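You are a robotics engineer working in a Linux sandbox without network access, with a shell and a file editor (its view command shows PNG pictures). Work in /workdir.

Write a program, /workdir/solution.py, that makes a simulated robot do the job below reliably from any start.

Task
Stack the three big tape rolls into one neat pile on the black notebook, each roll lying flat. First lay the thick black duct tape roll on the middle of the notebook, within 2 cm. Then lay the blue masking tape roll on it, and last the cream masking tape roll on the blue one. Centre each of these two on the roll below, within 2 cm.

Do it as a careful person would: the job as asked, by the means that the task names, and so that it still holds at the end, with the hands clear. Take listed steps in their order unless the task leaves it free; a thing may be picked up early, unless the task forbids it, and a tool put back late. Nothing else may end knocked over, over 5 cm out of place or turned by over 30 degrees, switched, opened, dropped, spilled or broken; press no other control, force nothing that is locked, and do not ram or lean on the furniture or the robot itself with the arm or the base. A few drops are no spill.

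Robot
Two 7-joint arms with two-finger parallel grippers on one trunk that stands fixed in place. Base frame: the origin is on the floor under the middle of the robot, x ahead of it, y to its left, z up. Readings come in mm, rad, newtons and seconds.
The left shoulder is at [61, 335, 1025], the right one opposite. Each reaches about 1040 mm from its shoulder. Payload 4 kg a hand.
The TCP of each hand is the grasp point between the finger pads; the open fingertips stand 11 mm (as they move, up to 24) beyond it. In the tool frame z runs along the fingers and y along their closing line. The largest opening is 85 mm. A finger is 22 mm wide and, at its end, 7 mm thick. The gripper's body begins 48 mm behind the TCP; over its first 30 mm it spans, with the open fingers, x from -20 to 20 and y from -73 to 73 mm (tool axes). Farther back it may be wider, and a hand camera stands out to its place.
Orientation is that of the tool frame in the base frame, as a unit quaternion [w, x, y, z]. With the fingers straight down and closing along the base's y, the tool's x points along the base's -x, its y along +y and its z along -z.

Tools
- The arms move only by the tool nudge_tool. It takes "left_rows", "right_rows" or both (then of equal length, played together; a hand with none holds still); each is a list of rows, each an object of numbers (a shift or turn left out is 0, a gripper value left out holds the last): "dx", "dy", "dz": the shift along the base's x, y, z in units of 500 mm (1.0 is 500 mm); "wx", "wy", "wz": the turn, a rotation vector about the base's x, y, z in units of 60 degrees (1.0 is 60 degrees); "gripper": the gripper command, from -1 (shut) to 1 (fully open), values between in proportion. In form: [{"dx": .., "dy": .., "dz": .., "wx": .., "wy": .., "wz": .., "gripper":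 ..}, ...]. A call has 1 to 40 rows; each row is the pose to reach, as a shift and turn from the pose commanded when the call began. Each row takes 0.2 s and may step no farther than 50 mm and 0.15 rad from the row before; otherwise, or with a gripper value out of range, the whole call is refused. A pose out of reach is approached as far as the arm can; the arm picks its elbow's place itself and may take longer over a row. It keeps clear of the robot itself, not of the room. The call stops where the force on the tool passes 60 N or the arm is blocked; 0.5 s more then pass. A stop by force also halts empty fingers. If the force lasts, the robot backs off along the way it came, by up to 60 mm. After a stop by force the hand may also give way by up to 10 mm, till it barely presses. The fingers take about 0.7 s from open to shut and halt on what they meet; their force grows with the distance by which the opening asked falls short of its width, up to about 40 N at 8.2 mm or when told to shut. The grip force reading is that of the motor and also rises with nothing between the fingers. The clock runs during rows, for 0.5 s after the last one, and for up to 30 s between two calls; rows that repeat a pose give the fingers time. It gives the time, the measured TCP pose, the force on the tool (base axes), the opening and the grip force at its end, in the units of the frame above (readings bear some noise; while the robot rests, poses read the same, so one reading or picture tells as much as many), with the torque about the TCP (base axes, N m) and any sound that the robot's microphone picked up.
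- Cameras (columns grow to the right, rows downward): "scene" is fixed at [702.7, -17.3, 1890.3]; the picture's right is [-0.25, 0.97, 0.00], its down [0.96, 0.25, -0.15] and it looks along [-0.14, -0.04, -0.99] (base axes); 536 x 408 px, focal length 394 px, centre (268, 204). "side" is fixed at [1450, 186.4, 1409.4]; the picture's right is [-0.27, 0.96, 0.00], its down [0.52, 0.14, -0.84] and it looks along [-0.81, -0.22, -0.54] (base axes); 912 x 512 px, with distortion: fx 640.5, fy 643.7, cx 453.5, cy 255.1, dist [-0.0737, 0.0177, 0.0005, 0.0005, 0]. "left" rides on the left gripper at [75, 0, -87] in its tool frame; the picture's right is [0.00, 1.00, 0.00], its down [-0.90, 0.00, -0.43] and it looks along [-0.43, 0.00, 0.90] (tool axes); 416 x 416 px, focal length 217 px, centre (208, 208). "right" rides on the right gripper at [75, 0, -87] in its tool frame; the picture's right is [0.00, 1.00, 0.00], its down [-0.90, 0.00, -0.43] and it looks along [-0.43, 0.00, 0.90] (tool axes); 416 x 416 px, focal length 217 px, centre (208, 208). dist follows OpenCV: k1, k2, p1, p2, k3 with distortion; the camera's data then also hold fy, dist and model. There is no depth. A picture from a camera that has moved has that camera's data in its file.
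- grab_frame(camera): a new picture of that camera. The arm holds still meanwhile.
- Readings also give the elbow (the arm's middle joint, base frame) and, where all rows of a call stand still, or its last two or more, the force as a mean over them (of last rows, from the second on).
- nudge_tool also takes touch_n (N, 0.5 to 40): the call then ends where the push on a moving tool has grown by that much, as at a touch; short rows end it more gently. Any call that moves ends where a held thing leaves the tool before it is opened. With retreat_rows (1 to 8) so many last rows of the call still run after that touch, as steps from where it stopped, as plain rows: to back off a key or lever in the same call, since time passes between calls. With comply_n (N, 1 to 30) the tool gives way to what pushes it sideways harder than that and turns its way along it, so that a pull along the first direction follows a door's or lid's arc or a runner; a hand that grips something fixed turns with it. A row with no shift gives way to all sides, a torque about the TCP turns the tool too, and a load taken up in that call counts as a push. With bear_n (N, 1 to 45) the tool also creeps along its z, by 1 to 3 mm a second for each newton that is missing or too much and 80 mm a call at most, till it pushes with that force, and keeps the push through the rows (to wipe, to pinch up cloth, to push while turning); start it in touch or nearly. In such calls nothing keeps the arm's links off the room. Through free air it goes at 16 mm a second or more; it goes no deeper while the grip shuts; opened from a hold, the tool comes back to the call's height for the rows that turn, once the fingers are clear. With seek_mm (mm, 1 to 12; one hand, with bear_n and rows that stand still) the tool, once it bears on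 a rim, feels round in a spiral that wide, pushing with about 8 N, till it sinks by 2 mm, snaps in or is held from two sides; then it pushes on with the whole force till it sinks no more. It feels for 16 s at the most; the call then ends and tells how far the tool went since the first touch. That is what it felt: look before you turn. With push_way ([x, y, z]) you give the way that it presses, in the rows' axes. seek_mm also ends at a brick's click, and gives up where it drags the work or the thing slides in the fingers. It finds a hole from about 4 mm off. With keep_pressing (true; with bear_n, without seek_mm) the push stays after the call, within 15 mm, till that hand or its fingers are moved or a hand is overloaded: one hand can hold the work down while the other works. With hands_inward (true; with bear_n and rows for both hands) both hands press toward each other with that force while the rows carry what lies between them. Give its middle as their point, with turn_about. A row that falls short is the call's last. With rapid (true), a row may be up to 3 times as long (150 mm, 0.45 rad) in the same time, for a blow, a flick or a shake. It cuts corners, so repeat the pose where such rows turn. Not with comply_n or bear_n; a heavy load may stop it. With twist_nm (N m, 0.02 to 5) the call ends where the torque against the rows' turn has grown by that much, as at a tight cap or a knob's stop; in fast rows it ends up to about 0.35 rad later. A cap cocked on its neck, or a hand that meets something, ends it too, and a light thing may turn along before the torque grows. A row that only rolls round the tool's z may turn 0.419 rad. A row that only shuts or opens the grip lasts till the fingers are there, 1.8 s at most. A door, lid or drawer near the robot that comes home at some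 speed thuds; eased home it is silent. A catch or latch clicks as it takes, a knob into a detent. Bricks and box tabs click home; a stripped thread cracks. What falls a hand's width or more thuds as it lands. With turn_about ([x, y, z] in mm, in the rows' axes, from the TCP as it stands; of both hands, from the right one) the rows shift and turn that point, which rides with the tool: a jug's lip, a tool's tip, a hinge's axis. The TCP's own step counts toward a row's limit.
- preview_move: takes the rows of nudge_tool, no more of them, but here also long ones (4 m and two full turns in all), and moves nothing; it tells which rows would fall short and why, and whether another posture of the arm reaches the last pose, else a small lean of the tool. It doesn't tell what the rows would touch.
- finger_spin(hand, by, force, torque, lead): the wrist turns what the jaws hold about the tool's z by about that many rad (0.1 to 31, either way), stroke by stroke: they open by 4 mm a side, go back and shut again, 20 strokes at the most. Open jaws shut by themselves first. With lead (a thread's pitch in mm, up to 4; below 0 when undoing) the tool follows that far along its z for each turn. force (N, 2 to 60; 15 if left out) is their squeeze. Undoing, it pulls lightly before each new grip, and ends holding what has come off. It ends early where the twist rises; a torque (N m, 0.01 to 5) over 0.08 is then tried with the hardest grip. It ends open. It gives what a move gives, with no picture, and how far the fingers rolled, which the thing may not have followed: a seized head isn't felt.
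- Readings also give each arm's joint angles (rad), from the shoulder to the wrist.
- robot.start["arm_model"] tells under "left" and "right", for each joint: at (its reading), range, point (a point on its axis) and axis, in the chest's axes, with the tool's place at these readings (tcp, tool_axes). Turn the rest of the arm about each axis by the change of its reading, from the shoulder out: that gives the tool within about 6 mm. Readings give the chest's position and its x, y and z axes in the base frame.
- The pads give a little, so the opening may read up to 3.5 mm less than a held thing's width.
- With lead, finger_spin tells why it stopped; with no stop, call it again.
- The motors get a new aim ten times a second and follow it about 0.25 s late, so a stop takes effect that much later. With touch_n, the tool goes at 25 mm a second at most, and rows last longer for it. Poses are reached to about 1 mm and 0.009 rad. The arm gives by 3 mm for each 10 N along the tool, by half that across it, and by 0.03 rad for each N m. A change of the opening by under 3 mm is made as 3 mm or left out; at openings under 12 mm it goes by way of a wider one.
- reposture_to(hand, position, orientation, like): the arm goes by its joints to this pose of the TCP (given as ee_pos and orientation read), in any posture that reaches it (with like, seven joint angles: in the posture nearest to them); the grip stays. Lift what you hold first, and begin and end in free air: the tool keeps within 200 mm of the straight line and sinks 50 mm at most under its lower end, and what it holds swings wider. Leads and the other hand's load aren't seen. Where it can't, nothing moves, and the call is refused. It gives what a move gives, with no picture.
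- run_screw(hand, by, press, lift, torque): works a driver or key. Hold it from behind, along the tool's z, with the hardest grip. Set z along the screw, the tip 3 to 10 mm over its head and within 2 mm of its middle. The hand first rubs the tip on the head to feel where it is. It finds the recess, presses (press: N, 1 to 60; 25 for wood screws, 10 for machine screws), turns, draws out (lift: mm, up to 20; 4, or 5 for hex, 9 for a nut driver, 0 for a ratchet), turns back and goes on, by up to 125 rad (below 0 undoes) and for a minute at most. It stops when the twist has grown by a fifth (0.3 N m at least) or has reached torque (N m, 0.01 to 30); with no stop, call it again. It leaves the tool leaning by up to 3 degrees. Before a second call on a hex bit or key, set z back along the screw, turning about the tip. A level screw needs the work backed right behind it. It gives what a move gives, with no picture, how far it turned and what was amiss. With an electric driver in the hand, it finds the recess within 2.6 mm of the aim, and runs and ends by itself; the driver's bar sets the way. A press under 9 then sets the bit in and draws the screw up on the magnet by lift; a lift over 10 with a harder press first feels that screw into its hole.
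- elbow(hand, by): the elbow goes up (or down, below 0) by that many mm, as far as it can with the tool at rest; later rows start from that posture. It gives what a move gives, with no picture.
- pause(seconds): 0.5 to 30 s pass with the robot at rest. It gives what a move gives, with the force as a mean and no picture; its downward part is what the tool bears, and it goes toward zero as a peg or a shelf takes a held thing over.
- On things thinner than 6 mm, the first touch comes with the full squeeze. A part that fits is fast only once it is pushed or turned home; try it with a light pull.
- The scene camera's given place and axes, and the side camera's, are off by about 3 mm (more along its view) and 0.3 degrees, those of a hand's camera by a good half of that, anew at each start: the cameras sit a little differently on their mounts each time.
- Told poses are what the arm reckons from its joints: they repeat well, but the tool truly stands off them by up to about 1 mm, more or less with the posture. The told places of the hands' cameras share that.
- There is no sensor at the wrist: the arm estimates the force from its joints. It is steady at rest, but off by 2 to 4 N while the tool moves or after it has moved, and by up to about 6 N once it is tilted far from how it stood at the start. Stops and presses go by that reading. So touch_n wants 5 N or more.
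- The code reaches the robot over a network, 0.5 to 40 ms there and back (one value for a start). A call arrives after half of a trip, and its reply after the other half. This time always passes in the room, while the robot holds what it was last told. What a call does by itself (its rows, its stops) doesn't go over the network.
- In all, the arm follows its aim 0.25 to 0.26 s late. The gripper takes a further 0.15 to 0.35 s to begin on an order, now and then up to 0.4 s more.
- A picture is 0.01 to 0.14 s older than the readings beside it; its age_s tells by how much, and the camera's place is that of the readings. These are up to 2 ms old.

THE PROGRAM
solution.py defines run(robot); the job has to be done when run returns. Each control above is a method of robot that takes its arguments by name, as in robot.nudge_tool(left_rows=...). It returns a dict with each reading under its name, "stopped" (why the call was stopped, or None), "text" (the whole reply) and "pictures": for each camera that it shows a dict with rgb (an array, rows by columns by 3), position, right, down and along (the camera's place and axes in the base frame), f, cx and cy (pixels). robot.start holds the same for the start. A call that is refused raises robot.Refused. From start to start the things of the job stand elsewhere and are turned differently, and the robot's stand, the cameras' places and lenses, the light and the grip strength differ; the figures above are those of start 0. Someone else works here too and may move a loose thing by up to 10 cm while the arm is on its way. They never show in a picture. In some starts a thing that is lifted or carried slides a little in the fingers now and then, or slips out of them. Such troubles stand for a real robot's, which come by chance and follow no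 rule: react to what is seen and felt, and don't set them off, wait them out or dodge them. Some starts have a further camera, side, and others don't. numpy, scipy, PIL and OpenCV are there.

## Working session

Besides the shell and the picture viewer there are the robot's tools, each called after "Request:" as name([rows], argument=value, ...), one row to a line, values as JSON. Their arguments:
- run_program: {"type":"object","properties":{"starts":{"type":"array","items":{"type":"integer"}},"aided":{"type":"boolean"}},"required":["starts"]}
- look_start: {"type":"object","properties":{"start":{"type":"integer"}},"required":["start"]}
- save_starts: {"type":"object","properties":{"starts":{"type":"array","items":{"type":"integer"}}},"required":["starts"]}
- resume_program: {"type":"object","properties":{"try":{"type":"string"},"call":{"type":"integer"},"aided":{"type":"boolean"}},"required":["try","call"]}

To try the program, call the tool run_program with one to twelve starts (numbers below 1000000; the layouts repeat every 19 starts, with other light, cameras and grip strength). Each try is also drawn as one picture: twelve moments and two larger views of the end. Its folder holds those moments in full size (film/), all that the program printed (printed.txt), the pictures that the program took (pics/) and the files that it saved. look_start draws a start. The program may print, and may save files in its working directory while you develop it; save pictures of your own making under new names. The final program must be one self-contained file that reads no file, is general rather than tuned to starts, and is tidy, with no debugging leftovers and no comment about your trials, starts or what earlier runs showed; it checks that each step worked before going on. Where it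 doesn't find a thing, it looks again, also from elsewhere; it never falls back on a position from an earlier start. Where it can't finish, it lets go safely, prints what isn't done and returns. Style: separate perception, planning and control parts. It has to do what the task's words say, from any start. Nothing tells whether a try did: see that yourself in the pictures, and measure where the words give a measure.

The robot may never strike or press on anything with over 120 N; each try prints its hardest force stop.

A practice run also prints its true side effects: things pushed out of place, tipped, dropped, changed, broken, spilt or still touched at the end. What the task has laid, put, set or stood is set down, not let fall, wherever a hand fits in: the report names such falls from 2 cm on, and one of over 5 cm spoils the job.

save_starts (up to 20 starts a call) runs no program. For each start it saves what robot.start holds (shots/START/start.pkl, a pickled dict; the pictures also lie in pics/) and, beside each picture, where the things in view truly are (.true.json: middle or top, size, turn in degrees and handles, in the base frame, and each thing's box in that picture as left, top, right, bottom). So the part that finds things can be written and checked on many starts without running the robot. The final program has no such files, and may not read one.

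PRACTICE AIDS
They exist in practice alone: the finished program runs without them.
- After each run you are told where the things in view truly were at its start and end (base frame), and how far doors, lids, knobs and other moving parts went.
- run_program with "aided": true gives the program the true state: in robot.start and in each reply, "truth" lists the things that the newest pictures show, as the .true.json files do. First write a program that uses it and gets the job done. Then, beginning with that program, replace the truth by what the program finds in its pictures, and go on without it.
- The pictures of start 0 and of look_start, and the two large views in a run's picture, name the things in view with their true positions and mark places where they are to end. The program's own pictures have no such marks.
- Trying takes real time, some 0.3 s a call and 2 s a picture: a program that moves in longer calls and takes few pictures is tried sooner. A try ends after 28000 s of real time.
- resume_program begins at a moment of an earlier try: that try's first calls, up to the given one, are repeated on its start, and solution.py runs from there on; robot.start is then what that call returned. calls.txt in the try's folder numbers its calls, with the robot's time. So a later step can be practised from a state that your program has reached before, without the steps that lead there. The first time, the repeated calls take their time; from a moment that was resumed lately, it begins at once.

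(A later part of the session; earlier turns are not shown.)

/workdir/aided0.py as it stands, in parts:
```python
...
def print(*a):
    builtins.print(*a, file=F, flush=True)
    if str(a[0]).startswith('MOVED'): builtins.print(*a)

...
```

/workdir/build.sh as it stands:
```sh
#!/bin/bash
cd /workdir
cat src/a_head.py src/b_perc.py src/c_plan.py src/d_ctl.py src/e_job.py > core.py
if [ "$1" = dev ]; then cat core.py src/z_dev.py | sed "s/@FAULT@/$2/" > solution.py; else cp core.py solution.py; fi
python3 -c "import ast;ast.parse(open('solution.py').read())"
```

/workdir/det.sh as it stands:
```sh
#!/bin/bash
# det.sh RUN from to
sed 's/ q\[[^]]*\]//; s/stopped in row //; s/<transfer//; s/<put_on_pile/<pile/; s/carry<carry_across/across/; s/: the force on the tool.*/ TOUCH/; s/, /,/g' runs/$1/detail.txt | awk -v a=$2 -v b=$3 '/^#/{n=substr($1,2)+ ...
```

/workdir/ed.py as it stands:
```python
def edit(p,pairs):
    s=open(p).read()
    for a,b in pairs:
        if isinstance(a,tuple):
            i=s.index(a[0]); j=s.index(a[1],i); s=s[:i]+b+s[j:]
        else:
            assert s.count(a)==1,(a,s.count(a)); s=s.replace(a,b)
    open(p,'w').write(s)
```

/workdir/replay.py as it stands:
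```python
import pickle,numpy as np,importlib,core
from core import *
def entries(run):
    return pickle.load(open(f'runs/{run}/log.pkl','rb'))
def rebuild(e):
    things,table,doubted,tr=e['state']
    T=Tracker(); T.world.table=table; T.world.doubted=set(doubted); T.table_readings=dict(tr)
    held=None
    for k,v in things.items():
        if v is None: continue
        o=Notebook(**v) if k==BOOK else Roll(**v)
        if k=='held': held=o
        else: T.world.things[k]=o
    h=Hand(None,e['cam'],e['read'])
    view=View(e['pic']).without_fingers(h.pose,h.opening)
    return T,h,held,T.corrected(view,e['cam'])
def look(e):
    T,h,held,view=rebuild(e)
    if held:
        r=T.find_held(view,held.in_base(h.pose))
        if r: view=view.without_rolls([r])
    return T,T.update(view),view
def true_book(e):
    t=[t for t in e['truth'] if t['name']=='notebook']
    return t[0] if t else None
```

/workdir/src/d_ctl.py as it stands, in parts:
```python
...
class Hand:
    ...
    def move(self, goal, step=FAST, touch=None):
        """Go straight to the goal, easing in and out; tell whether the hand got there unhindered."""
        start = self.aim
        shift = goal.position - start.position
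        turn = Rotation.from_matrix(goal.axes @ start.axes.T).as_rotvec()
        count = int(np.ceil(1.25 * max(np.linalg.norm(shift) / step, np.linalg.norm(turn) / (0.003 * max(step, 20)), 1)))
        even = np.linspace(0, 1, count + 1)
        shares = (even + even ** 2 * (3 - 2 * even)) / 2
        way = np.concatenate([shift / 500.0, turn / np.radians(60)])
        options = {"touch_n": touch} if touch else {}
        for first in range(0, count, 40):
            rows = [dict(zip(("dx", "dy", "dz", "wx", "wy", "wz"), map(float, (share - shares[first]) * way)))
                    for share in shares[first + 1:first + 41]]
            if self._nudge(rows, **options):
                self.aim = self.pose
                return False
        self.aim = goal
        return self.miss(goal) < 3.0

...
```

Request:
run_program(starts=[32,33,47,48], aided=true)

```text
start 32: the program ran to its end; ended at 190 s after 126 calls; force stops 0; side effects: none; picture: runs/014_start32/film.png
truly, at the start (base frame, mm): duct tape middle [676.0, -377.0, 734.0], turned 2.0 degrees; notebook middle [674.0, -64.0, 716.0], turned 38.0 degrees; masking tape middle [635.0, 296.0, 722.0], turned 143.0 degrees; masking tape middle [717.0, 559.0, 722.0], turned 102.0 degrees; felt cleaning block middle [838.0, -250.0, 726.0], turned -78.0 degrees; test button middle [860.0, -115.0, 746.0], slid to -0.0 (shut 0.0, open 2.0); plain spare plug middle [907.0, 273.0, 714.0], turned -96.0 degrees; plain spare plug middle [912.0, 151.0, 714.0], turned -87.0 degrees
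truly, at the end (base frame, mm): duct tape middle [676.0, -62.0, 747.0], turned 46.0 degrees; notebook middle [674.0, -64.0, 716.0], turned 38.0 degrees; masking tape middle [676.0, -62.0, 783.0], turned 86.0 degrees; masking tape middle [676.0, -63.0, 808.0], turned 42.0 degrees; duster middle [372.0, 568.0, 621.0], its own corners [[241.0, 685.0, 621.0], [253.0, 446.0, 622.0], [495.0, 456.0, 621.0], [483.0, 695.0, 623.0]], 100% lying open
truly, parts that move: test button slides from 0 (shut) to 2 (open) mm: -0 at the start, -0 to -0 on the way, -0 at the end; low c piano key turns from 0 (shut) to 4 (open) degrees: -0 at the start, -0 to -0 on the way, -0 at the end; low d piano key turns from 0 (shut) to 4 (open) degrees: -0 at the start, -0 to -0 on the way, -0 at the end; ctrl key slides from 0 (shut) to 2 (open) mm: -0 at the start, -0 to -0 on the way, -0 at the end; low c sharp piano key turns from 0 (shut) to 4 (open) degrees: -0 at the start, -0 to -0 on the way, -0 at the end; low e piano key turns from 0 (shut) to 4 (open) degrees: -0 at the start, -0 to -0 on the way, -0 at the end; low d sharp piano key turns from 0 (shut) to 4 (open) degrees: -0 at the start, -0 to -0 on the way, -0 at the end; low f piano key turns from 0 (shut) to 4 (open) degrees: -0 at the start, -0 to -0 on the way, -0 at the end
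Trying again: the duct tape lies otherwise than planned.
Trying again: the duct tape lies otherwise than planned.
injected shift notebook [ 29. -86.] pick
injected shift duct [-24. -46.] pick
Trying again: the blue masking tape cannot be laid on the duct tape as things are.
The three rolls are piled on the notebook.

start 33: the program ran to its end; ended at 128 s after 80 calls; force stops 0; side effects: none; picture: runs/014_start33/film.png
truly, at the start (base frame, mm): duct tape middle [633.0, -232.0, 734.0], turned -43.0 degrees; notebook middle [654.0, 19.0, 716.0], turned 159.0 degrees; masking tape middle [620.0, 220.0, 722.0], turned -90.0 degrees; masking tape middle [721.0, 478.0, 722.0], turned 80.0 degrees; felt cleaning block middle [840.0, -200.0, 726.0], turned -78.0 degrees; test button middle [862.0, -65.0, 746.0], slid to -0.0 (shut 0.0, open 2.0); cord tester middle [880.0, -65.0, 726.0], turned -90.0 degrees
truly, at the end (base frame, mm): duct tape middle [651.0, 19.0, 747.0], turned -5.0 degrees; notebook middle [654.0, 19.0, 716.0], turned 159.0 degrees; masking tape middle [652.0, 19.0, 783.0], turned -115.0 degrees; masking tape middle [651.0, 20.0, 808.0], turned 29.0 degrees; duster middle [372.0, 618.0, 621.0], its own corners [[241.0, 735.0, 621.0], [253.0, 496.0, 622.0], [495.0, 506.0, 621.0], [483.0, 745.0, 623.0]], 100% lying open
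truly, parts that move: test button slides from 0 (shut) to 2 (open) mm: -0 at the start, -0 to -0 on the way, -0 at the end; ctrl key slides from 0 (shut) to 2 (open) mm: -0 at the start, -0 to -0 on the way, -0 at the end; low c piano key turns from 0 (shut) to 4 (open) degrees: -0 at the start, -0 to -0 on the way, -0 at the end; shift key slides from 0 (shut) to 2 (open) mm: -0 at the start, -0 to -0 on the way, -0 at the end; caps key slides from 0 (shut) to 2 (open) mm: -0 at the start, -0 to -0 on the way, -0 at the end; alt key slides from 0 (shut) to 2 (open) mm: -0 at the start, -0 to -0 on the way, -0 at the end; tab key slides from 0 (shut) to 2 (open) mm: -0 at the start, -0 to -0 on the way, -0 at the end
injected shift duct [-91.  37.] pick
injected shift duct [-5. 50.] put_on_pile
The three rolls are piled on the notebook.

start 47: the program ran to its end; ended at 204 s after 137 calls; force stops 0; side effects: none; picture: runs/014_start47/film.png
truly, at the start (base frame, mm): duct tape middle [596.0, -565.0, 734.0], turned -48.0 degrees; notebook middle [643.0, -97.0, 716.0], turned 177.0 degrees; masking tape middle [606.0, 118.0, 722.0], turned 171.0 degrees; masking tape middle [636.0, 455.0, 722.0], turned 143.0 degrees; plain spare plug middle [862.0, 101.0, 714.0], turned -87.0 degrees; plain spare plug middle [857.0, 223.0, 714.0], turned -96.0 degrees; banded spare plug middle [889.0, 168.0, 714.0], turned -80.0 degrees; plain spare plug middle [879.0, -42.0, 714.0], turned -82.0 degrees; banded spare plug middle [904.0, 29.0, 714.0], turned -78.0 degrees; test button middle [830.0, -165.0, 746.0], slid to -0.0 (shut 0.0, open 2.0)
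truly, at the end (base frame, mm): duct tape middle [642.0, -97.0, 747.0], turned 8.0 degrees; notebook middle [643.0, -97.0, 716.0], turned 177.0 degrees; masking tape middle [642.0, -95.0, 783.0], turned 146.0 degrees; masking tape middle [642.0, -95.0, 808.0], turned 56.0 degrees; duster middle [322.0, 518.0, 621.0], its own corners [[191.0, 635.0, 621.0], [203.0, 396.0, 622.0], [445.0, 406.0, 621.0], [433.0, 645.0, 623.0]], 100% lying open
truly, parts that move: test button slides from 0 (shut) to 2 (open) mm: -0 at the start, -0 to -0 on the way, -0 at the end; low c piano key turns from 0 (shut) to 4 (open) degrees: -0 at the start, -0 to -0 on the way, -0 at the end; low d piano key turns from 0 (shut) to 4 (open) degrees: -0 at the start, -0 to -0 on the way, -0 at the end; low c sharp piano key turns from 0 (shut) to 4 (open) degrees: -0 at the start, -0 to -0 on the way, -0 at the end; low e piano key turns from 0 (shut) to 4 (open) degrees: -0 at the start, -0 to -0 on the way, -0 at the end; low d sharp piano key turns from 0 (shut) to 4 (open) degrees: -0 at the start, -0 to -0 on the way, -0 at the end; low f piano key turns from 0 (shut) to 4 (open) degrees: -0 at the start, -0 to -0 on the way, -0 at the end; low g piano key turns from 0 (shut) to 4 (open) degrees: -0 at the start, -0 to -0 on the way, -0 at the end
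Trying again: the duct tape lies otherwise than planned.
injected shift notebook [-47. -23.] pick
injected shift notebook [23. 94.] put_on_pile
Trying again: the cream masking tape slipped out.
Trying again: the cream masking tape slipped out.
Trying again: the cream masking tape slipped out.
The three rolls are piled on the notebook.

start 48: the program ran to its end; ended at 169 s after 108 calls; force stops 0; side effects: none; picture: runs/014_start48/film.png
truly, at the start (base frame, mm): duct tape middle [632.0, -350.0, 734.0], turned -15.0 degrees; notebook middle [683.0, -106.0, 716.0], turned 41.0 degrees; masking tape middle [681.0, 276.0, 722.0], turned 65.0 degrees; masking tape middle [709.0, 445.0, 722.0], turned -16.0 degrees
truly, at the end (base frame, mm): duct tape middle [687.0, -102.0, 747.0], turned 10.0 degrees; notebook middle [683.0, -106.0, 716.0], turned 41.0 degrees; masking tape middle [687.0, -102.0, 783.0], turned 20.0 degrees; masking tape middle [687.0, -102.0, 808.0], turned -69.0 degrees; duster middle [372.0, 618.0, 621.0], its own corners [[241.0, 735.0, 621.0], [253.0, 496.0, 622.0], [495.0, 506.0, 621.0], [483.0, 745.0, 623.0]], 100% lying open
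truly, parts that move: test button slides from 0 (shut) to 2 (open) mm: -0 at the start, -0 to -0 on the way, -0 at the end; low c piano key turns from 0 (shut) to 4 (open) degrees: -0 at the start, -0 to -0 on the way, -0 at the end; low d piano key turns from 0 (shut) to 4 (open) degrees: -0 at the start, -0 to -0 on the way, -0 at the end; ctrl key slides from 0 (shut) to 2 (open) mm: -0 at the start, -0 to -0 on the way, -0 at the end; low c sharp piano key turns from 0 (shut) to 4 (open) degrees: -0 at the start, -0 to -0 on the way, -0 at the end; low e piano key turns from 0 (shut) to 4 (open) degrees: -0 at the start, -0 to -0 on the way, -0 at the end; low d sharp piano key turns from 0 (shut) to 4 (open) degrees: -0 at the start, -0 to -0 on the way, -0 at the end; shift key slides from 0 (shut) to 2 (open) mm: -0 at the start, -0 to -0 on the way, -0 at the end
injected shift notebook [ 7. 74.] put_on_pile
injected shift notebook [  7. -47.] pick
Trying again: the blue masking tape slipped out.
The three rolls are piled on the notebook.
```

```bash
cd /workdir; grep -n "slipped\|leaves\|left the\|thud" runs/014_start47/detail.txt | cut -c1-260; ./det.sh 014_start47 62 137 | sed 's/T:duct[^ ]* T:note[^ ]* T:mask[^ ]* //'
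```

```text
106:#79 126.9 l n21 carry<carry_across<put_on_pile p[664, 191, 784] F[-0.2, 0.3, -1.6] w0.0 q[-0.2, 0.9, -0.5, 1.6, 0.2, 0.4, 0.5] stopped in row 15 (left hand): the held thing left the tool; the commanded 
125:#94 145.7 l n14 carry<carry_across<put_on_pile p[660, 152, 784] F[-0.3, 0.0, -0.3] w0.0 q[-0.1, 0.9, -0.4, 1.6, 0.3, 0.3, 0.3] stopped in row 8 (left hand): the held thing left the tool; the commanded p
144:#109 164.8 l n13 carry<carry_across<put_on_pile p[665, 120, 784] F[-0.3, 0.3, -2.0] w0.0 q[-0.1, 0.9, -0.5, 1.5, 0.4, 0.4, 0.3] stopped in row 8 (left hand): the held thing left the tool; the commanded p
#62 pic left T:mask[636,455,722]t0
      duct[641,-98,770]t0s0.97 HELD[642,50,813]t0s0.96 tool[3.7,46.1,6.9]  table 709.9
#63 103.7 l n7 across<pile p[670,-61,814] F[0.1,-0.8,0.0] w18.7 
#64 pic left T:mask[636,455,722]t0
      HELD[641,-97,809]t1s0.96 tool[3.4,46.3,6.8]  table 709.9
#65 107.4 l n14 lay<pile p[672,-62,801] F[0.4,0.0,0.5] w18.7 13 (left hand) TOUCH
#66 pic left T:mask[636,455,722]t0
      HELD[642,-97,796]t1s0.96 tool[3.3,45.8,6.7]  table 709.9
#67 109.5 l n3 set_opening<let_go<lay<pile p[671,-62,801] F[0.9,0.6,0.7] w47.3 
#68 110.6 l n3 let_go<lay<pile p[656,-45,846] F[-0.2,1.2,-1.3] w47.3 
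#69 111.8 l n3 let_go<lay<pile p[632,-20,918] F[0.8,-0.9,-0.7] w47.3 
#70 pic left T:mask[636,455,722]t0
      notebook[639,-98,723]s0.81 blue[641,-97,796]t0s0.98   table 709.9
#71 117.0 l n15 travel<bring<approach p[566,490,880] F[0.6,0.1,-0.9] w47.3 
#72 pic left T:mask[636,455,722]t0
      cream[637,455,735]t0s0.98   table 709.9
#73 118.3 l n4 approach p[608,495,771] F[-1.5,-0.9,-0.5] w47.3 
#74 pic left T:mask[636,455,722]t0
      cream[636,455,735]t0s0.97   table 709.9
#75 120.9 l n9 pick p[621,498,740] F[0.9,0.2,-1.9] w47.3 
#76 122.6 l n3 set_opening<pick p[621,498,740] F[1.1,-0.1,-1.4] w19.2 
#77 123.5 l n2 carry<pick p[621,498,784] F[2.9,0.8,-1.3] w19.2 
#78 pic left T:mask[635,455,766]t0
      HELD[636,455,778]t0s0.96 tool[2.3,45.7,7.0]  table 709.9
#79 126.9 l n21 across<pile p[664,191,784] F[-0.2,0.3,-1.6] w0.0 15 (left hand): the held thing left the tool; the commanded 
#80 pause
#81 129.6 l n3 set_opening<let_go<free_hand p[664,190,784] F[-0.5,0.9,-0.6] w47.3 
#82 130.9 l n3 let_go<free_hand p[648,206,830] F[0.1,0.1,-0.3] w47.3 
#83 132.0 l n3 let_go<free_hand p[624,228,902] F[-0.2,-0.5,-1.0] w47.3 
#84 133.7 l n5 travel<bring<look_closely p[548,180,904] F[1.2,1.1,-1.0] w47.3 
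#85 pic left T:mask[632,197,722]t0
      cream[632,196,735]t0s0.98   table 709.9
#86 137.2 l n3 travel<bring<approach p[574,255,879] F[-0.3,0.1,-1.5] w47.3 
#87 pic left T:mask[632,197,722]t0
      cream[633,196,735]t0s0.98   table 709.9
#88 138.6 l n4 approach p[624,244,770] F[-0.1,1.8,-0.4] w47.3 
#89 pic left T:mask[632,197,722]t0
      cream[632,196,735]t0s0.96   table 709.9
#90 141.0 l n9 pick p[637,241,739] F[1.1,0.9,2.3] w47.3 
#91 142.7 l n3 set_opening<pick p[637,241,739] F[1.0,1.3,2.2] w18.7 
#92 143.6 l n2 carry<pick p[637,242,784] F[0.7,-0.1,-2.4] w18.7 
#93 pic left T:mask[632,197,767]t0
      HELD[632,196,779]t0s0.96 tool[3.1,45.7,6.5]  table 709.9
#94 145.7 l n14 across<pile p[660,152,784] F[-0.3,0.0,-0.3] w0.0 8 (left hand): the held thing left the tool; the commanded p
#95 pause
#96 148.5 l n3 set_opening<let_go<free_hand p[660,152,784] F[-0.5,0.4,-0.5] w46.8 
#97 149.6 l n3 let_go<free_hand p[643,166,829] F[0.2,0.8,-0.4] w46.8 
#98 150.8 l n3 let_go<free_hand p[617,187,901] F[1.5,0.5,-1.1] w46.8 
#99 152.2 l n4 travel<bring<look_closely p[548,146,905] F[1.4,1.1,-1.5] w46.8 
#100 pic left T:mask[632,137,722]t0
      blue[642,-97,796]t0s0.86 cream[633,136,735]t0s0.98   table 709.9
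#101 155.2 l n2 travel<bring<approach p[580,201,879] F[0.9,0.6,-0.3] w46.8 
#102 pic left T:mask[632,137,722]t0
      cream[633,137,735]t0s0.98   table 709.9
#103 156.6 l n4 approach p[629,186,770] F[0.1,-0.6,-1.1] w46.8 
#104 pic left T:mask[632,137,722]t0
      cream[633,137,735]t0s0.95   table 709.9
#105 159.5 l n9 pick p[642,181,740] F[0.2,0.4,0.7] w46.8 
#106 161.2 l n3 set_opening<pick p[642,181,740] F[-0.2,0.9,0.6] w19.9 
#107 162.2 l n2 carry<pick p[642,181,784] F[1.5,0.3,-1.8] w19.9 
#108 pic left T:mask[632,136,766]t0
      HELD[633,135,778]t0s0.96 tool[2.9,46.2,7.0]  table 709.9
#109 164.8 l n13 across<pile p[665,120,784] F[-0.3,0.3,-2.0] w0.0 8 (left hand): the held thing left the tool; the commanded p
#110 pause
#111 167.6 l n3 set_opening<let_go<free_hand p[665,120,785] F[0.0,-0.3,-1.1] w47.5 
#112 168.7 l n3 let_go<free_hand p[650,135,830] F[-0.3,0.4,1.0] w47.5 
#113 169.9 l n3 let_go<free_hand p[626,158,902] F[-0.8,0.8,0.1] w47.5 
#114 171.3 l n4 travel<bring<look_closely p[552,119,905] F[0.6,-0.4,-1.6] w47.5 
#115 pic left T:mask[636,96,722]t0
      notebook[639,-98,723]s0.81 blue[642,-96,796]t0s0.89 cream[636,96,735]t0s0.98   table 709.9
#116 174.5 l n2 travel<bring<approach p[588,163,880] F[0.2,-0.2,-0.6] w47.5 
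#117 pic left T:mask[636,96,722]t0
      cream[636,96,735]t0s0.98   table 709.9
#118 176.5 l n4 approach p[636,145,770] F[1.3,-0.4,-0.7] w47.5 
#119 pic left T:mask[636,96,722]t0
      cream[636,96,735]t0s0.95   table 709.9
#120 179.4 l n9 pick p[649,139,740] F[-0.5,1.1,1.1] w47.5 
#121 181.1 l n3 set_opening<pick p[649,139,740] F[-1.6,1.2,0.7] w19.2 
#122 182.1 l n2 carry<pick p[648,140,784] F[1.5,-0.4,-1.6] w21.1 
#123 pic left T:mask[642,97,747]t21
      HELD[640,94,758]t22s0.96 tool[-2.7,45.9,27.5]  table 709.9
#124 183.8 l n2 across<pile p[648,140,803] F[0.9,1.6,-1.9] w21.1 
#125 185.5 l n6 across<pile p[659,99,789] F[-0.2,0.2,0.4] w21.1 
#126 186.6 l n3 across<pile p[658,99,846] F[0.5,-0.3,-2.2] w21.1 
#127 pic left T:mask[641,50,824]t0
      notebook[639,-98,723]s0.81 blue[641,-97,796]t0s0.94 HELD[641,48,836]t0s0.96 tool[-2.9,46.9,27.6]  table 709.9
#128 189.2 l n7 across<pile p[659,-46,844] F[-1.6,2.3,-1.1] w20.4 
#129 pic left T:mask[641,-96,824]t3
      notebook[639,-98,723]s0.81 HELD[641,-97,836]t3s0.96 tool[-2.7,47.5,25.8]  table 709.9
#130 194.6 l n15 lay<pile p[659,-46,832] F[0.4,0.3,1.6] w20.4 11 (left hand) TOUCH
#131 pic left T:mask[641,-96,812]t3
      notebook[639,-98,723]s0.81 HELD[641,-96,823]t4s0.96 tool[-2.7,47.4,26.1]  table 709.9
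#132 196.9 l n3 set_opening<let_go<lay<pile p[659,-46,832] F[0.3,0.7,1.4] w47.5 
#133 198.0 l n3 let_go<lay<pile p[654,-26,877] F[0.7,-2.0,0.8] w47.5 
#134 199.1 l n3 let_go<lay<pile p[644,7,949] F[-0.1,-0.8,-0.6] w47.5 
#135 pic left T:mask[642,-95,808]t0
      notebook[639,-98,723]s0.81 cream[641,-97,821]t0s0.98   table 709.9
#136 203.8 l n17 travel<rest<still_stands p[400,540,1000] F[1.1,-0.8,0.4] w47.5 
#137 pic scene T:mask[642,-95,808]t0
cpu 37.142902805
```

```bash
cd /workdir; cat > /tmp/g.py <<'E'
from replay import *
import glob
for r in sorted(glob.glob('runs/0[01][0-9]_*')):
    r=r.split('/')[1]
    if r[:3]<'006': continue
    try: E=entries(r)
    except Exception: continue
    g=[e['read'][e['cam']+'_grasp_force'] for e in E if 'state' in e and 'held' in e['state'][0] and e['state'][0]['held']]
    d=open(f'runs/{r}/detail.txt').read()
    print(r, 'grip',np.round(np.median(g),1) if g else None,'slips',d.count('held thing left'),'inj',d.count('INJECTED DROP'))
E
PYTHONPATH=. python3 /tmp/g.py
```

```text
Traceback (most recent call last):
  File "/tmp/g.py", line 1, in <module>
    from replay import *
  File "/workdir/replay.py", line 1, in <module>
    import pickle,numpy as np,importlib,core
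  File "/workdir/core.py", line 13, in <module>
    import cv2
ModuleNotFoundError: No module named 'cv2'
```

```bash
cd /workdir; cp /tmp/g.py t_grip.py; python3 t_grip.py | column -c 200
```

```text
bash: column: command not found
Exception ignored on flushing sys.stdout:
BrokenPipeError: [Errno 32] Broken pipe
```

```bash
cd /workdir; python3 t_grip.py | paste - - -
```

```text
006_start16 grip 31.8 slips 0 inj 0	006_start2 grip 20.9 slips 0 inj 0	006_start4 grip 27.6 slips 0 inj 0
007_start10 grip 34.8 slips 0 inj 0	007_start12 grip 29.8 slips 0 inj 0	007_start13 grip 38.9 slips 0 inj 0
007_start14 grip 36.9 slips 0 inj 0	007_start17 grip 37.7 slips 0 inj 0	007_start18 grip 29.8 slips 0 inj 0
007_start19 grip 32.8 slips 0 inj 0	007_start20 grip 30.8 slips 0 inj 0	007_start5 grip 40.8 slips 0 inj 0
007_start6 grip 34.8 slips 0 inj 0	007_start8 grip 41.8 slips 0 inj 0	007_start9 grip 34.7 slips 0 inj 0
008_start21 grip 43.8 slips 1 inj 2	008_start22 grip 25.8 slips 0 inj 2	008_start23 grip 21.9 slips 0 inj 1
008_start24 grip 19.9 slips 0 inj 2	008_start25 grip 34.9 slips 1 inj 0	008_start26 grip 37.7 slips 0 inj 2
008_start27 grip 27.8 slips 0 inj 2	008_start28 grip 21.8 slips 0 inj 2	009_start29 grip 34.8 slips 1 inj 0
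009_start30 grip 28.8 slips 0 inj 0	009_start31 grip 38.7 slips 0 inj 0	009_start32 grip 21.8 slips 0 inj 0
009_start33 grip 33.0 slips 0 inj 0	009_start34 grip 33.9 slips 0 inj 0	010_start35 grip 41.7 slips 0 inj 2
010_start36 grip 31.8 slips 0 inj 2	010_start37 grip 33.8 slips 0 inj 2	010_start38 grip 21.8 slips 0 inj 2
010_start39 grip 27.8 slips 0 inj 2	010_start40 grip 34.8 slips 0 inj 1	011_start40 grip 34.8 slips 0 inj 0
011_start41 grip 30.9 slips 1 inj 0	011_start42 grip 38.8 slips 0 inj 0	011_start43 grip 44.8 slips 1 inj 0
012_start44 grip 41.7 slips 0 inj 0	012_start46 grip None slips 0 inj 0	012_start53 grip 31.8 slips 0 inj 0
013_start45 grip 32.9 slips 0 inj 0	013_start46 grip 43.8 slips 0 inj 0	014_start32 grip 21.7 slips 0 inj 0
014_start33 grip 32.8 slips 0 inj 0	014_start47 grip 21.7 slips 3 inj 0	014_start48 grip 23.0 slips 1 inj 0
```

```bash
cd /workdir; ./det.sh 014_start47 18 62 | sed 's/T:note[^ ]* //' | cut -c1-170; echo; grep -B9 -A1 "held thing left" runs/014_start48/detail.txt | cut -c1-200
```

```text
#18 34.5 r n3 travel<bring<approach p[597,-536,882] F[-1.0,0.5,2.8] w47.3 
#19 pic right T:duct[638,-613,734]t0 T:mask[606,118,722]t0 T:mask[636,455,722]t0
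      duct[639,-614,760]t0s0.98   table 712.1
#20 35.8 r n3 approach p[640,-563,796] F[0.1,0.9,2.8] w47.3 
#21 pic right T:duct[638,-613,734]t0 T:mask[606,118,722]t0 T:mask[636,455,722]t0
      duct[639,-614,761]t0s0.97   table 712.1
#22 38.6 r n11 pick p[657,-571,757] F[1.7,1.5,2.5] w47.3 
#23 40.4 r n3 set_opening<pick p[657,-571,757] F[-0.3,0.5,3.7] w21.1 
#24 41.4 r n2 carry<pick p[657,-571,801] F[1.0,1.2,1.1] w19.7 
#25 pic right T:duct[644,-615,772]t10 T:mask[606,118,722]t0 T:mask[636,455,722]t0
      HELD[641,-614,798]t10s0.96 tool[3.2,46.2,4.6]  table 712.1
INJECTED SHIFT
#26 42.5 r n2 across<pile p[657,-571,806] F[0.3,0.1,0.2] w19.7 
#27 48.8 r n29 across<pile p[674,-189,806] F[0.6,1.9,-0.9] w19.7 
#28 49.8 r n2 across<pile p[674,-189,816] F[-0.7,1.8,-1.5] w19.7 
#29 pic right T:duct[720,-193,788]t0 T:mask[606,118,722]t0 T:mask[636,455,722]t0
      HELD[719,-192,814]t0s0.96 tool[2.9,45.3,4.0]  table 712.1
#30 pic scene T:duct[720,-193,787]t0 T:mask[606,118,722]t0 T:mask[636,455,722]t0
#31 56.5 r n19 across<pile p[595,-188,815] F[0.5,0.0,-1.1] w19.7 
#32 57.4 r n2 across<pile p[595,-187,840] F[0.4,0.0,-1.1] w19.7 
#33 pic right T:duct[606,-232,812]t0 T:mask[606,118,722]t0 T:mask[636,455,722]t0
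      notebook[641,-97,725]s0.77 HELD[607,-232,839]t0s0.96 tool[3.5,46.1,3.8]  table 712.1
#34 60.0 r n7 across<pile p[620,-56,805] F[-1.0,1.5,-1.6] w19.7 
#35 61.0 r n2 across<pile p[619,-56,789] F[0.9,1.1,-1.3] w19.7 
#36 pic right T:duct[640,-98,761]t0 T:mask[606,118,722]t0 T:mask[636,455,722]t0
      notebook[641,-97,725]s0.77 HELD[640,-96,788]t0s0.96 tool[3.3,45.8,3.7]  table 712.1
INJECTED SHIFT
#37 62.5 r n2 across<pile p[620,-56,806] F[0.4,1.6,-1.4] w19.7 
#38 63.8 r n3 across<pile p[608,-101,805] F[-0.4,1.4,-2.2] w19.7 
#39 64.9 r n3 across<pile p[608,-102,864] F[-0.1,1.2,-0.5] w19.7 
#40 pic right T:duct[625,-145,837]t0 T:mask[606,118,722]t0 T:mask[636,455,722]t0
      blue[607,117,741]t0s0.81 notebook[642,-96,725]s0.80 HELD[626,-144,862]t1s0.94 tool[3.1,46.3,4.4]  table 712.1
#41 66.9 r n4 across<pile p[620,-53,806] F[-1.7,0.8,0.3] w19.7 
#42 67.8 r n2 across<pile p[620,-55,789] F[-1.4,1.4,-1.5] w19.7 
#43 pic right T:duct[641,-97,761]t1 T:mask[606,118,722]t0 T:mask[636,455,722]t0
      HELD[641,-96,787]t1s0.96 tool[3.0,45.8,3.6]  table 712.1
#44 71.5 r n15 lay<pile p[621,-54,775] F[0.5,-0.5,-0.4] w19.7 13 (right hand) TOUCH
#45 pic right T:duct[641,-96,747]t0 T:mask[606,118,722]t0 T:mask[636,455,722]t0
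      HELD[642,-95,774]t0s0.96 tool[3.4,45.8,3.5]  table 712.1
#46 73.7 r n3 set_opening<let_go<lay<pile p[621,-55,775] F[0.2,0.5,0.8] w47.3 
#47 74.8 r n3 let_go<lay<pile p[608,-58,823] F[1.0,1.2,0.4] w47.3 
#48 76.0 r n3 let_go<lay<pile p[587,-64,899] F[0.7,0.9,-0.4] w47.3 
#49 pic right T:duct[642,-97,747]t0 T:mask[606,118,722]t0 T:mask[636,455,722]t0
      blue[607,118,738]t0s0.92 notebook[642,-96,725]s0.80 duct[643,-96,773]t0s0.98   table 712.1
#50 81.8 r n15 travel<rest<bring p[399,-541,1000] F[-0.1,0.4,1.7] w47.3 
#51 84.8 l n12 travel<bring<approach p[559,185,882] F[0.0,0.4,0.4] w47.3 
#52 pic left T:duct[642,-97,747]t0 T:mask[606,118,722]t0 T:mask[636,455,722]t0
      blue[606,117,733]t0s0.98   table 712.1
#53 pic left T:duct[642,-97,747]t0 T:mask[606,118,722]t0 T:mask[636,455,722]t0
      blue[606,117,735]t0s0.98   table 709.9
#54 91.0 l n4 approach p[605,166,770] F[0.3,-1.2,0.0] w47.3 
#55 pic left T:duct[642,-97,747]t0 T:mask[606,118,722]t0 T:mask[636,455,722]t0
      blue[606,117,735]t0s0.97   table 709.9
#56 93.9 l n9 pick p[618,162,740] F[-1.5,0.0,1.3] w47.3 
#57 95.7 l n3 set_opening<pick p[618,162,740] F[-1.7,0.1,1.2] w18.7 
#58 96.6 l n2 carry<pick p[618,162,784] F[0.2,1.2,-1.5] w18.7 
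#59 pic left T:duct[642,-97,747]t0 T:mask[606,118,767]t0 T:mask[636,455,722]t0
      HELD[606,117,779]t0s0.96 tool[3.1,45.6,7.0]  table 709.9
#60 100.2 l n12 across<pile p[682,74,784] F[-1.0,0.1,-2.3] w18.7 
#61 101.2 l n2 across<pile p[682,74,818] F[-0.2,1.2,-2.0] w18.7 
#62 pic left T:duct[642,-97,747]t0 T:mask[643,51,801]t0 T:mask[636,455,722]t0
      duct[641,-98,770]t0s0.97 HELD[642,50,813]t0s0.96 tool[3.7,46.1,6.9]  table 709.9

      blue[681, 278, 736]t0s0.98 cream[709, 446, 735]t0s0.98   table 710.3
#56 95.7 l n4 approach<transfer p[666, 324, 771] F[-0.4, -2.7, -0.3] w46.9 q[-0.1, 0.8, -0.1, 1.8, 0.3, 0.1, -0.2] 
#57 pic left T:duct[687, -102, 747]t0 T:note[683, -106, 716]t0 T:mask[681, 276, 722]t0 T:mask[709, 445, 722]t0
      blue[681, 277, 734]t0s0.97 cream[709, 446, 735]t0s0.97   table 710.3
#58 98.1 l n9 pick<transfer p[680, 322, 740] F[-1.1, -1.2, 3.1] w46.9 q[-0.1, 0.9, -0.1, 1.7, 0.3, 0.1, -0.2] 
#59 99.8 l n3 set_opening<pick<transfer p[680, 322, 740] F[-0.9, -0.9, 3.1] w19.1 q[-0.1, 0.9, -0.1, 1.7, 0.3, 0.1, -0.2] 
#60 101.7 l n3 carry<pick<transfer p[680, 323, 784] F[-1.5, -1.8, 1.2] w19.1 q[-0.1, 0.8, -0.1, 1.7, 0.3, 0.2, -0.1] 
#61 pic left T:duct[687, -102, 747]t0 T:note[683, -106, 716]t0 T:mask[680, 277, 767]t0 T:mask[709, 445, 722]t0
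      cream[709, 446, 734]t0s0.97 HELD[680, 278, 779]t1s0.96 tool[1.6, 44.9, 7.0]  table 710.3
#62 103.3 l n16 carry<carry_across<put_on_pile p[690, 265, 784] F[-0.8, -1.6, 0.9] w0.0 q[-0.1, 0.9, -0.3, 1.6, 0.3, 0.3, 0.0] stopped in row 5 (left hand): the held thing left the tool; the commanded
#63 pause
```

```bash
cd /workdir; ./build.sh; awk 'length>120{print FILENAME": "FNR": "length}' solution.py; python3 -m pyflakes solution.py 2>&1 | head; python3 - <<'E'
import ast,re
s=open('solution.py').read(); t=ast.parse(s)
names=set()
for n in ast.walk(t):
    if isinstance(n,(ast.FunctionDef,ast.ClassDef)): names.add(n.name)
for n in t.body:
    if isinstance(n,ast.Assign):
        for x in ast.walk(n.targets[0]):
            if isinstance(x,ast.Name): names.add(x.id)
    if isinstance(n,(ast.Import,ast.ImportFrom)):
        for a in n.names: names.add(a.asname or a.name)
print([n for n in names if len(re.findall(r'\b'+n+r'\b',s))<2])
print(re.findall(r'.*(?:open\(|truth|pickle|start \d|TODO|debug).*',s))
E
wc solution.py
```

```text
solution.py: 981: 121
python3.13: No module named pyflakes
[]
[]
 1369  7362 63243 solution.py
```

```bash
cd /workdir; cat > /tmp/e.py <<'E'
import sys; sys.path.insert(0,'/workdir')
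from ed import edit
edit('src/d_ctl.py',[('''        count = int(np.ceil(1.25 * max(np.linalg.norm(shift) / step, np.linalg.norm(turn) / (0.003 * max(step, 20)), 1)))
''','''        turn_step = 0.003 * max(step, 20)
        count = int(np.ceil(1.25 * max(np.linalg.norm(shift) / step, np.linalg.norm(turn) / turn_step, 1)))
''')])
E
python3 /tmp/e.py; ./build.sh; awk 'length>120' solution.py; cp solution.py final_v1.py; md5sum solution.py
```

```text
2db94103ff3d50ab8bb29a0c8120e5d1  solution.py
```

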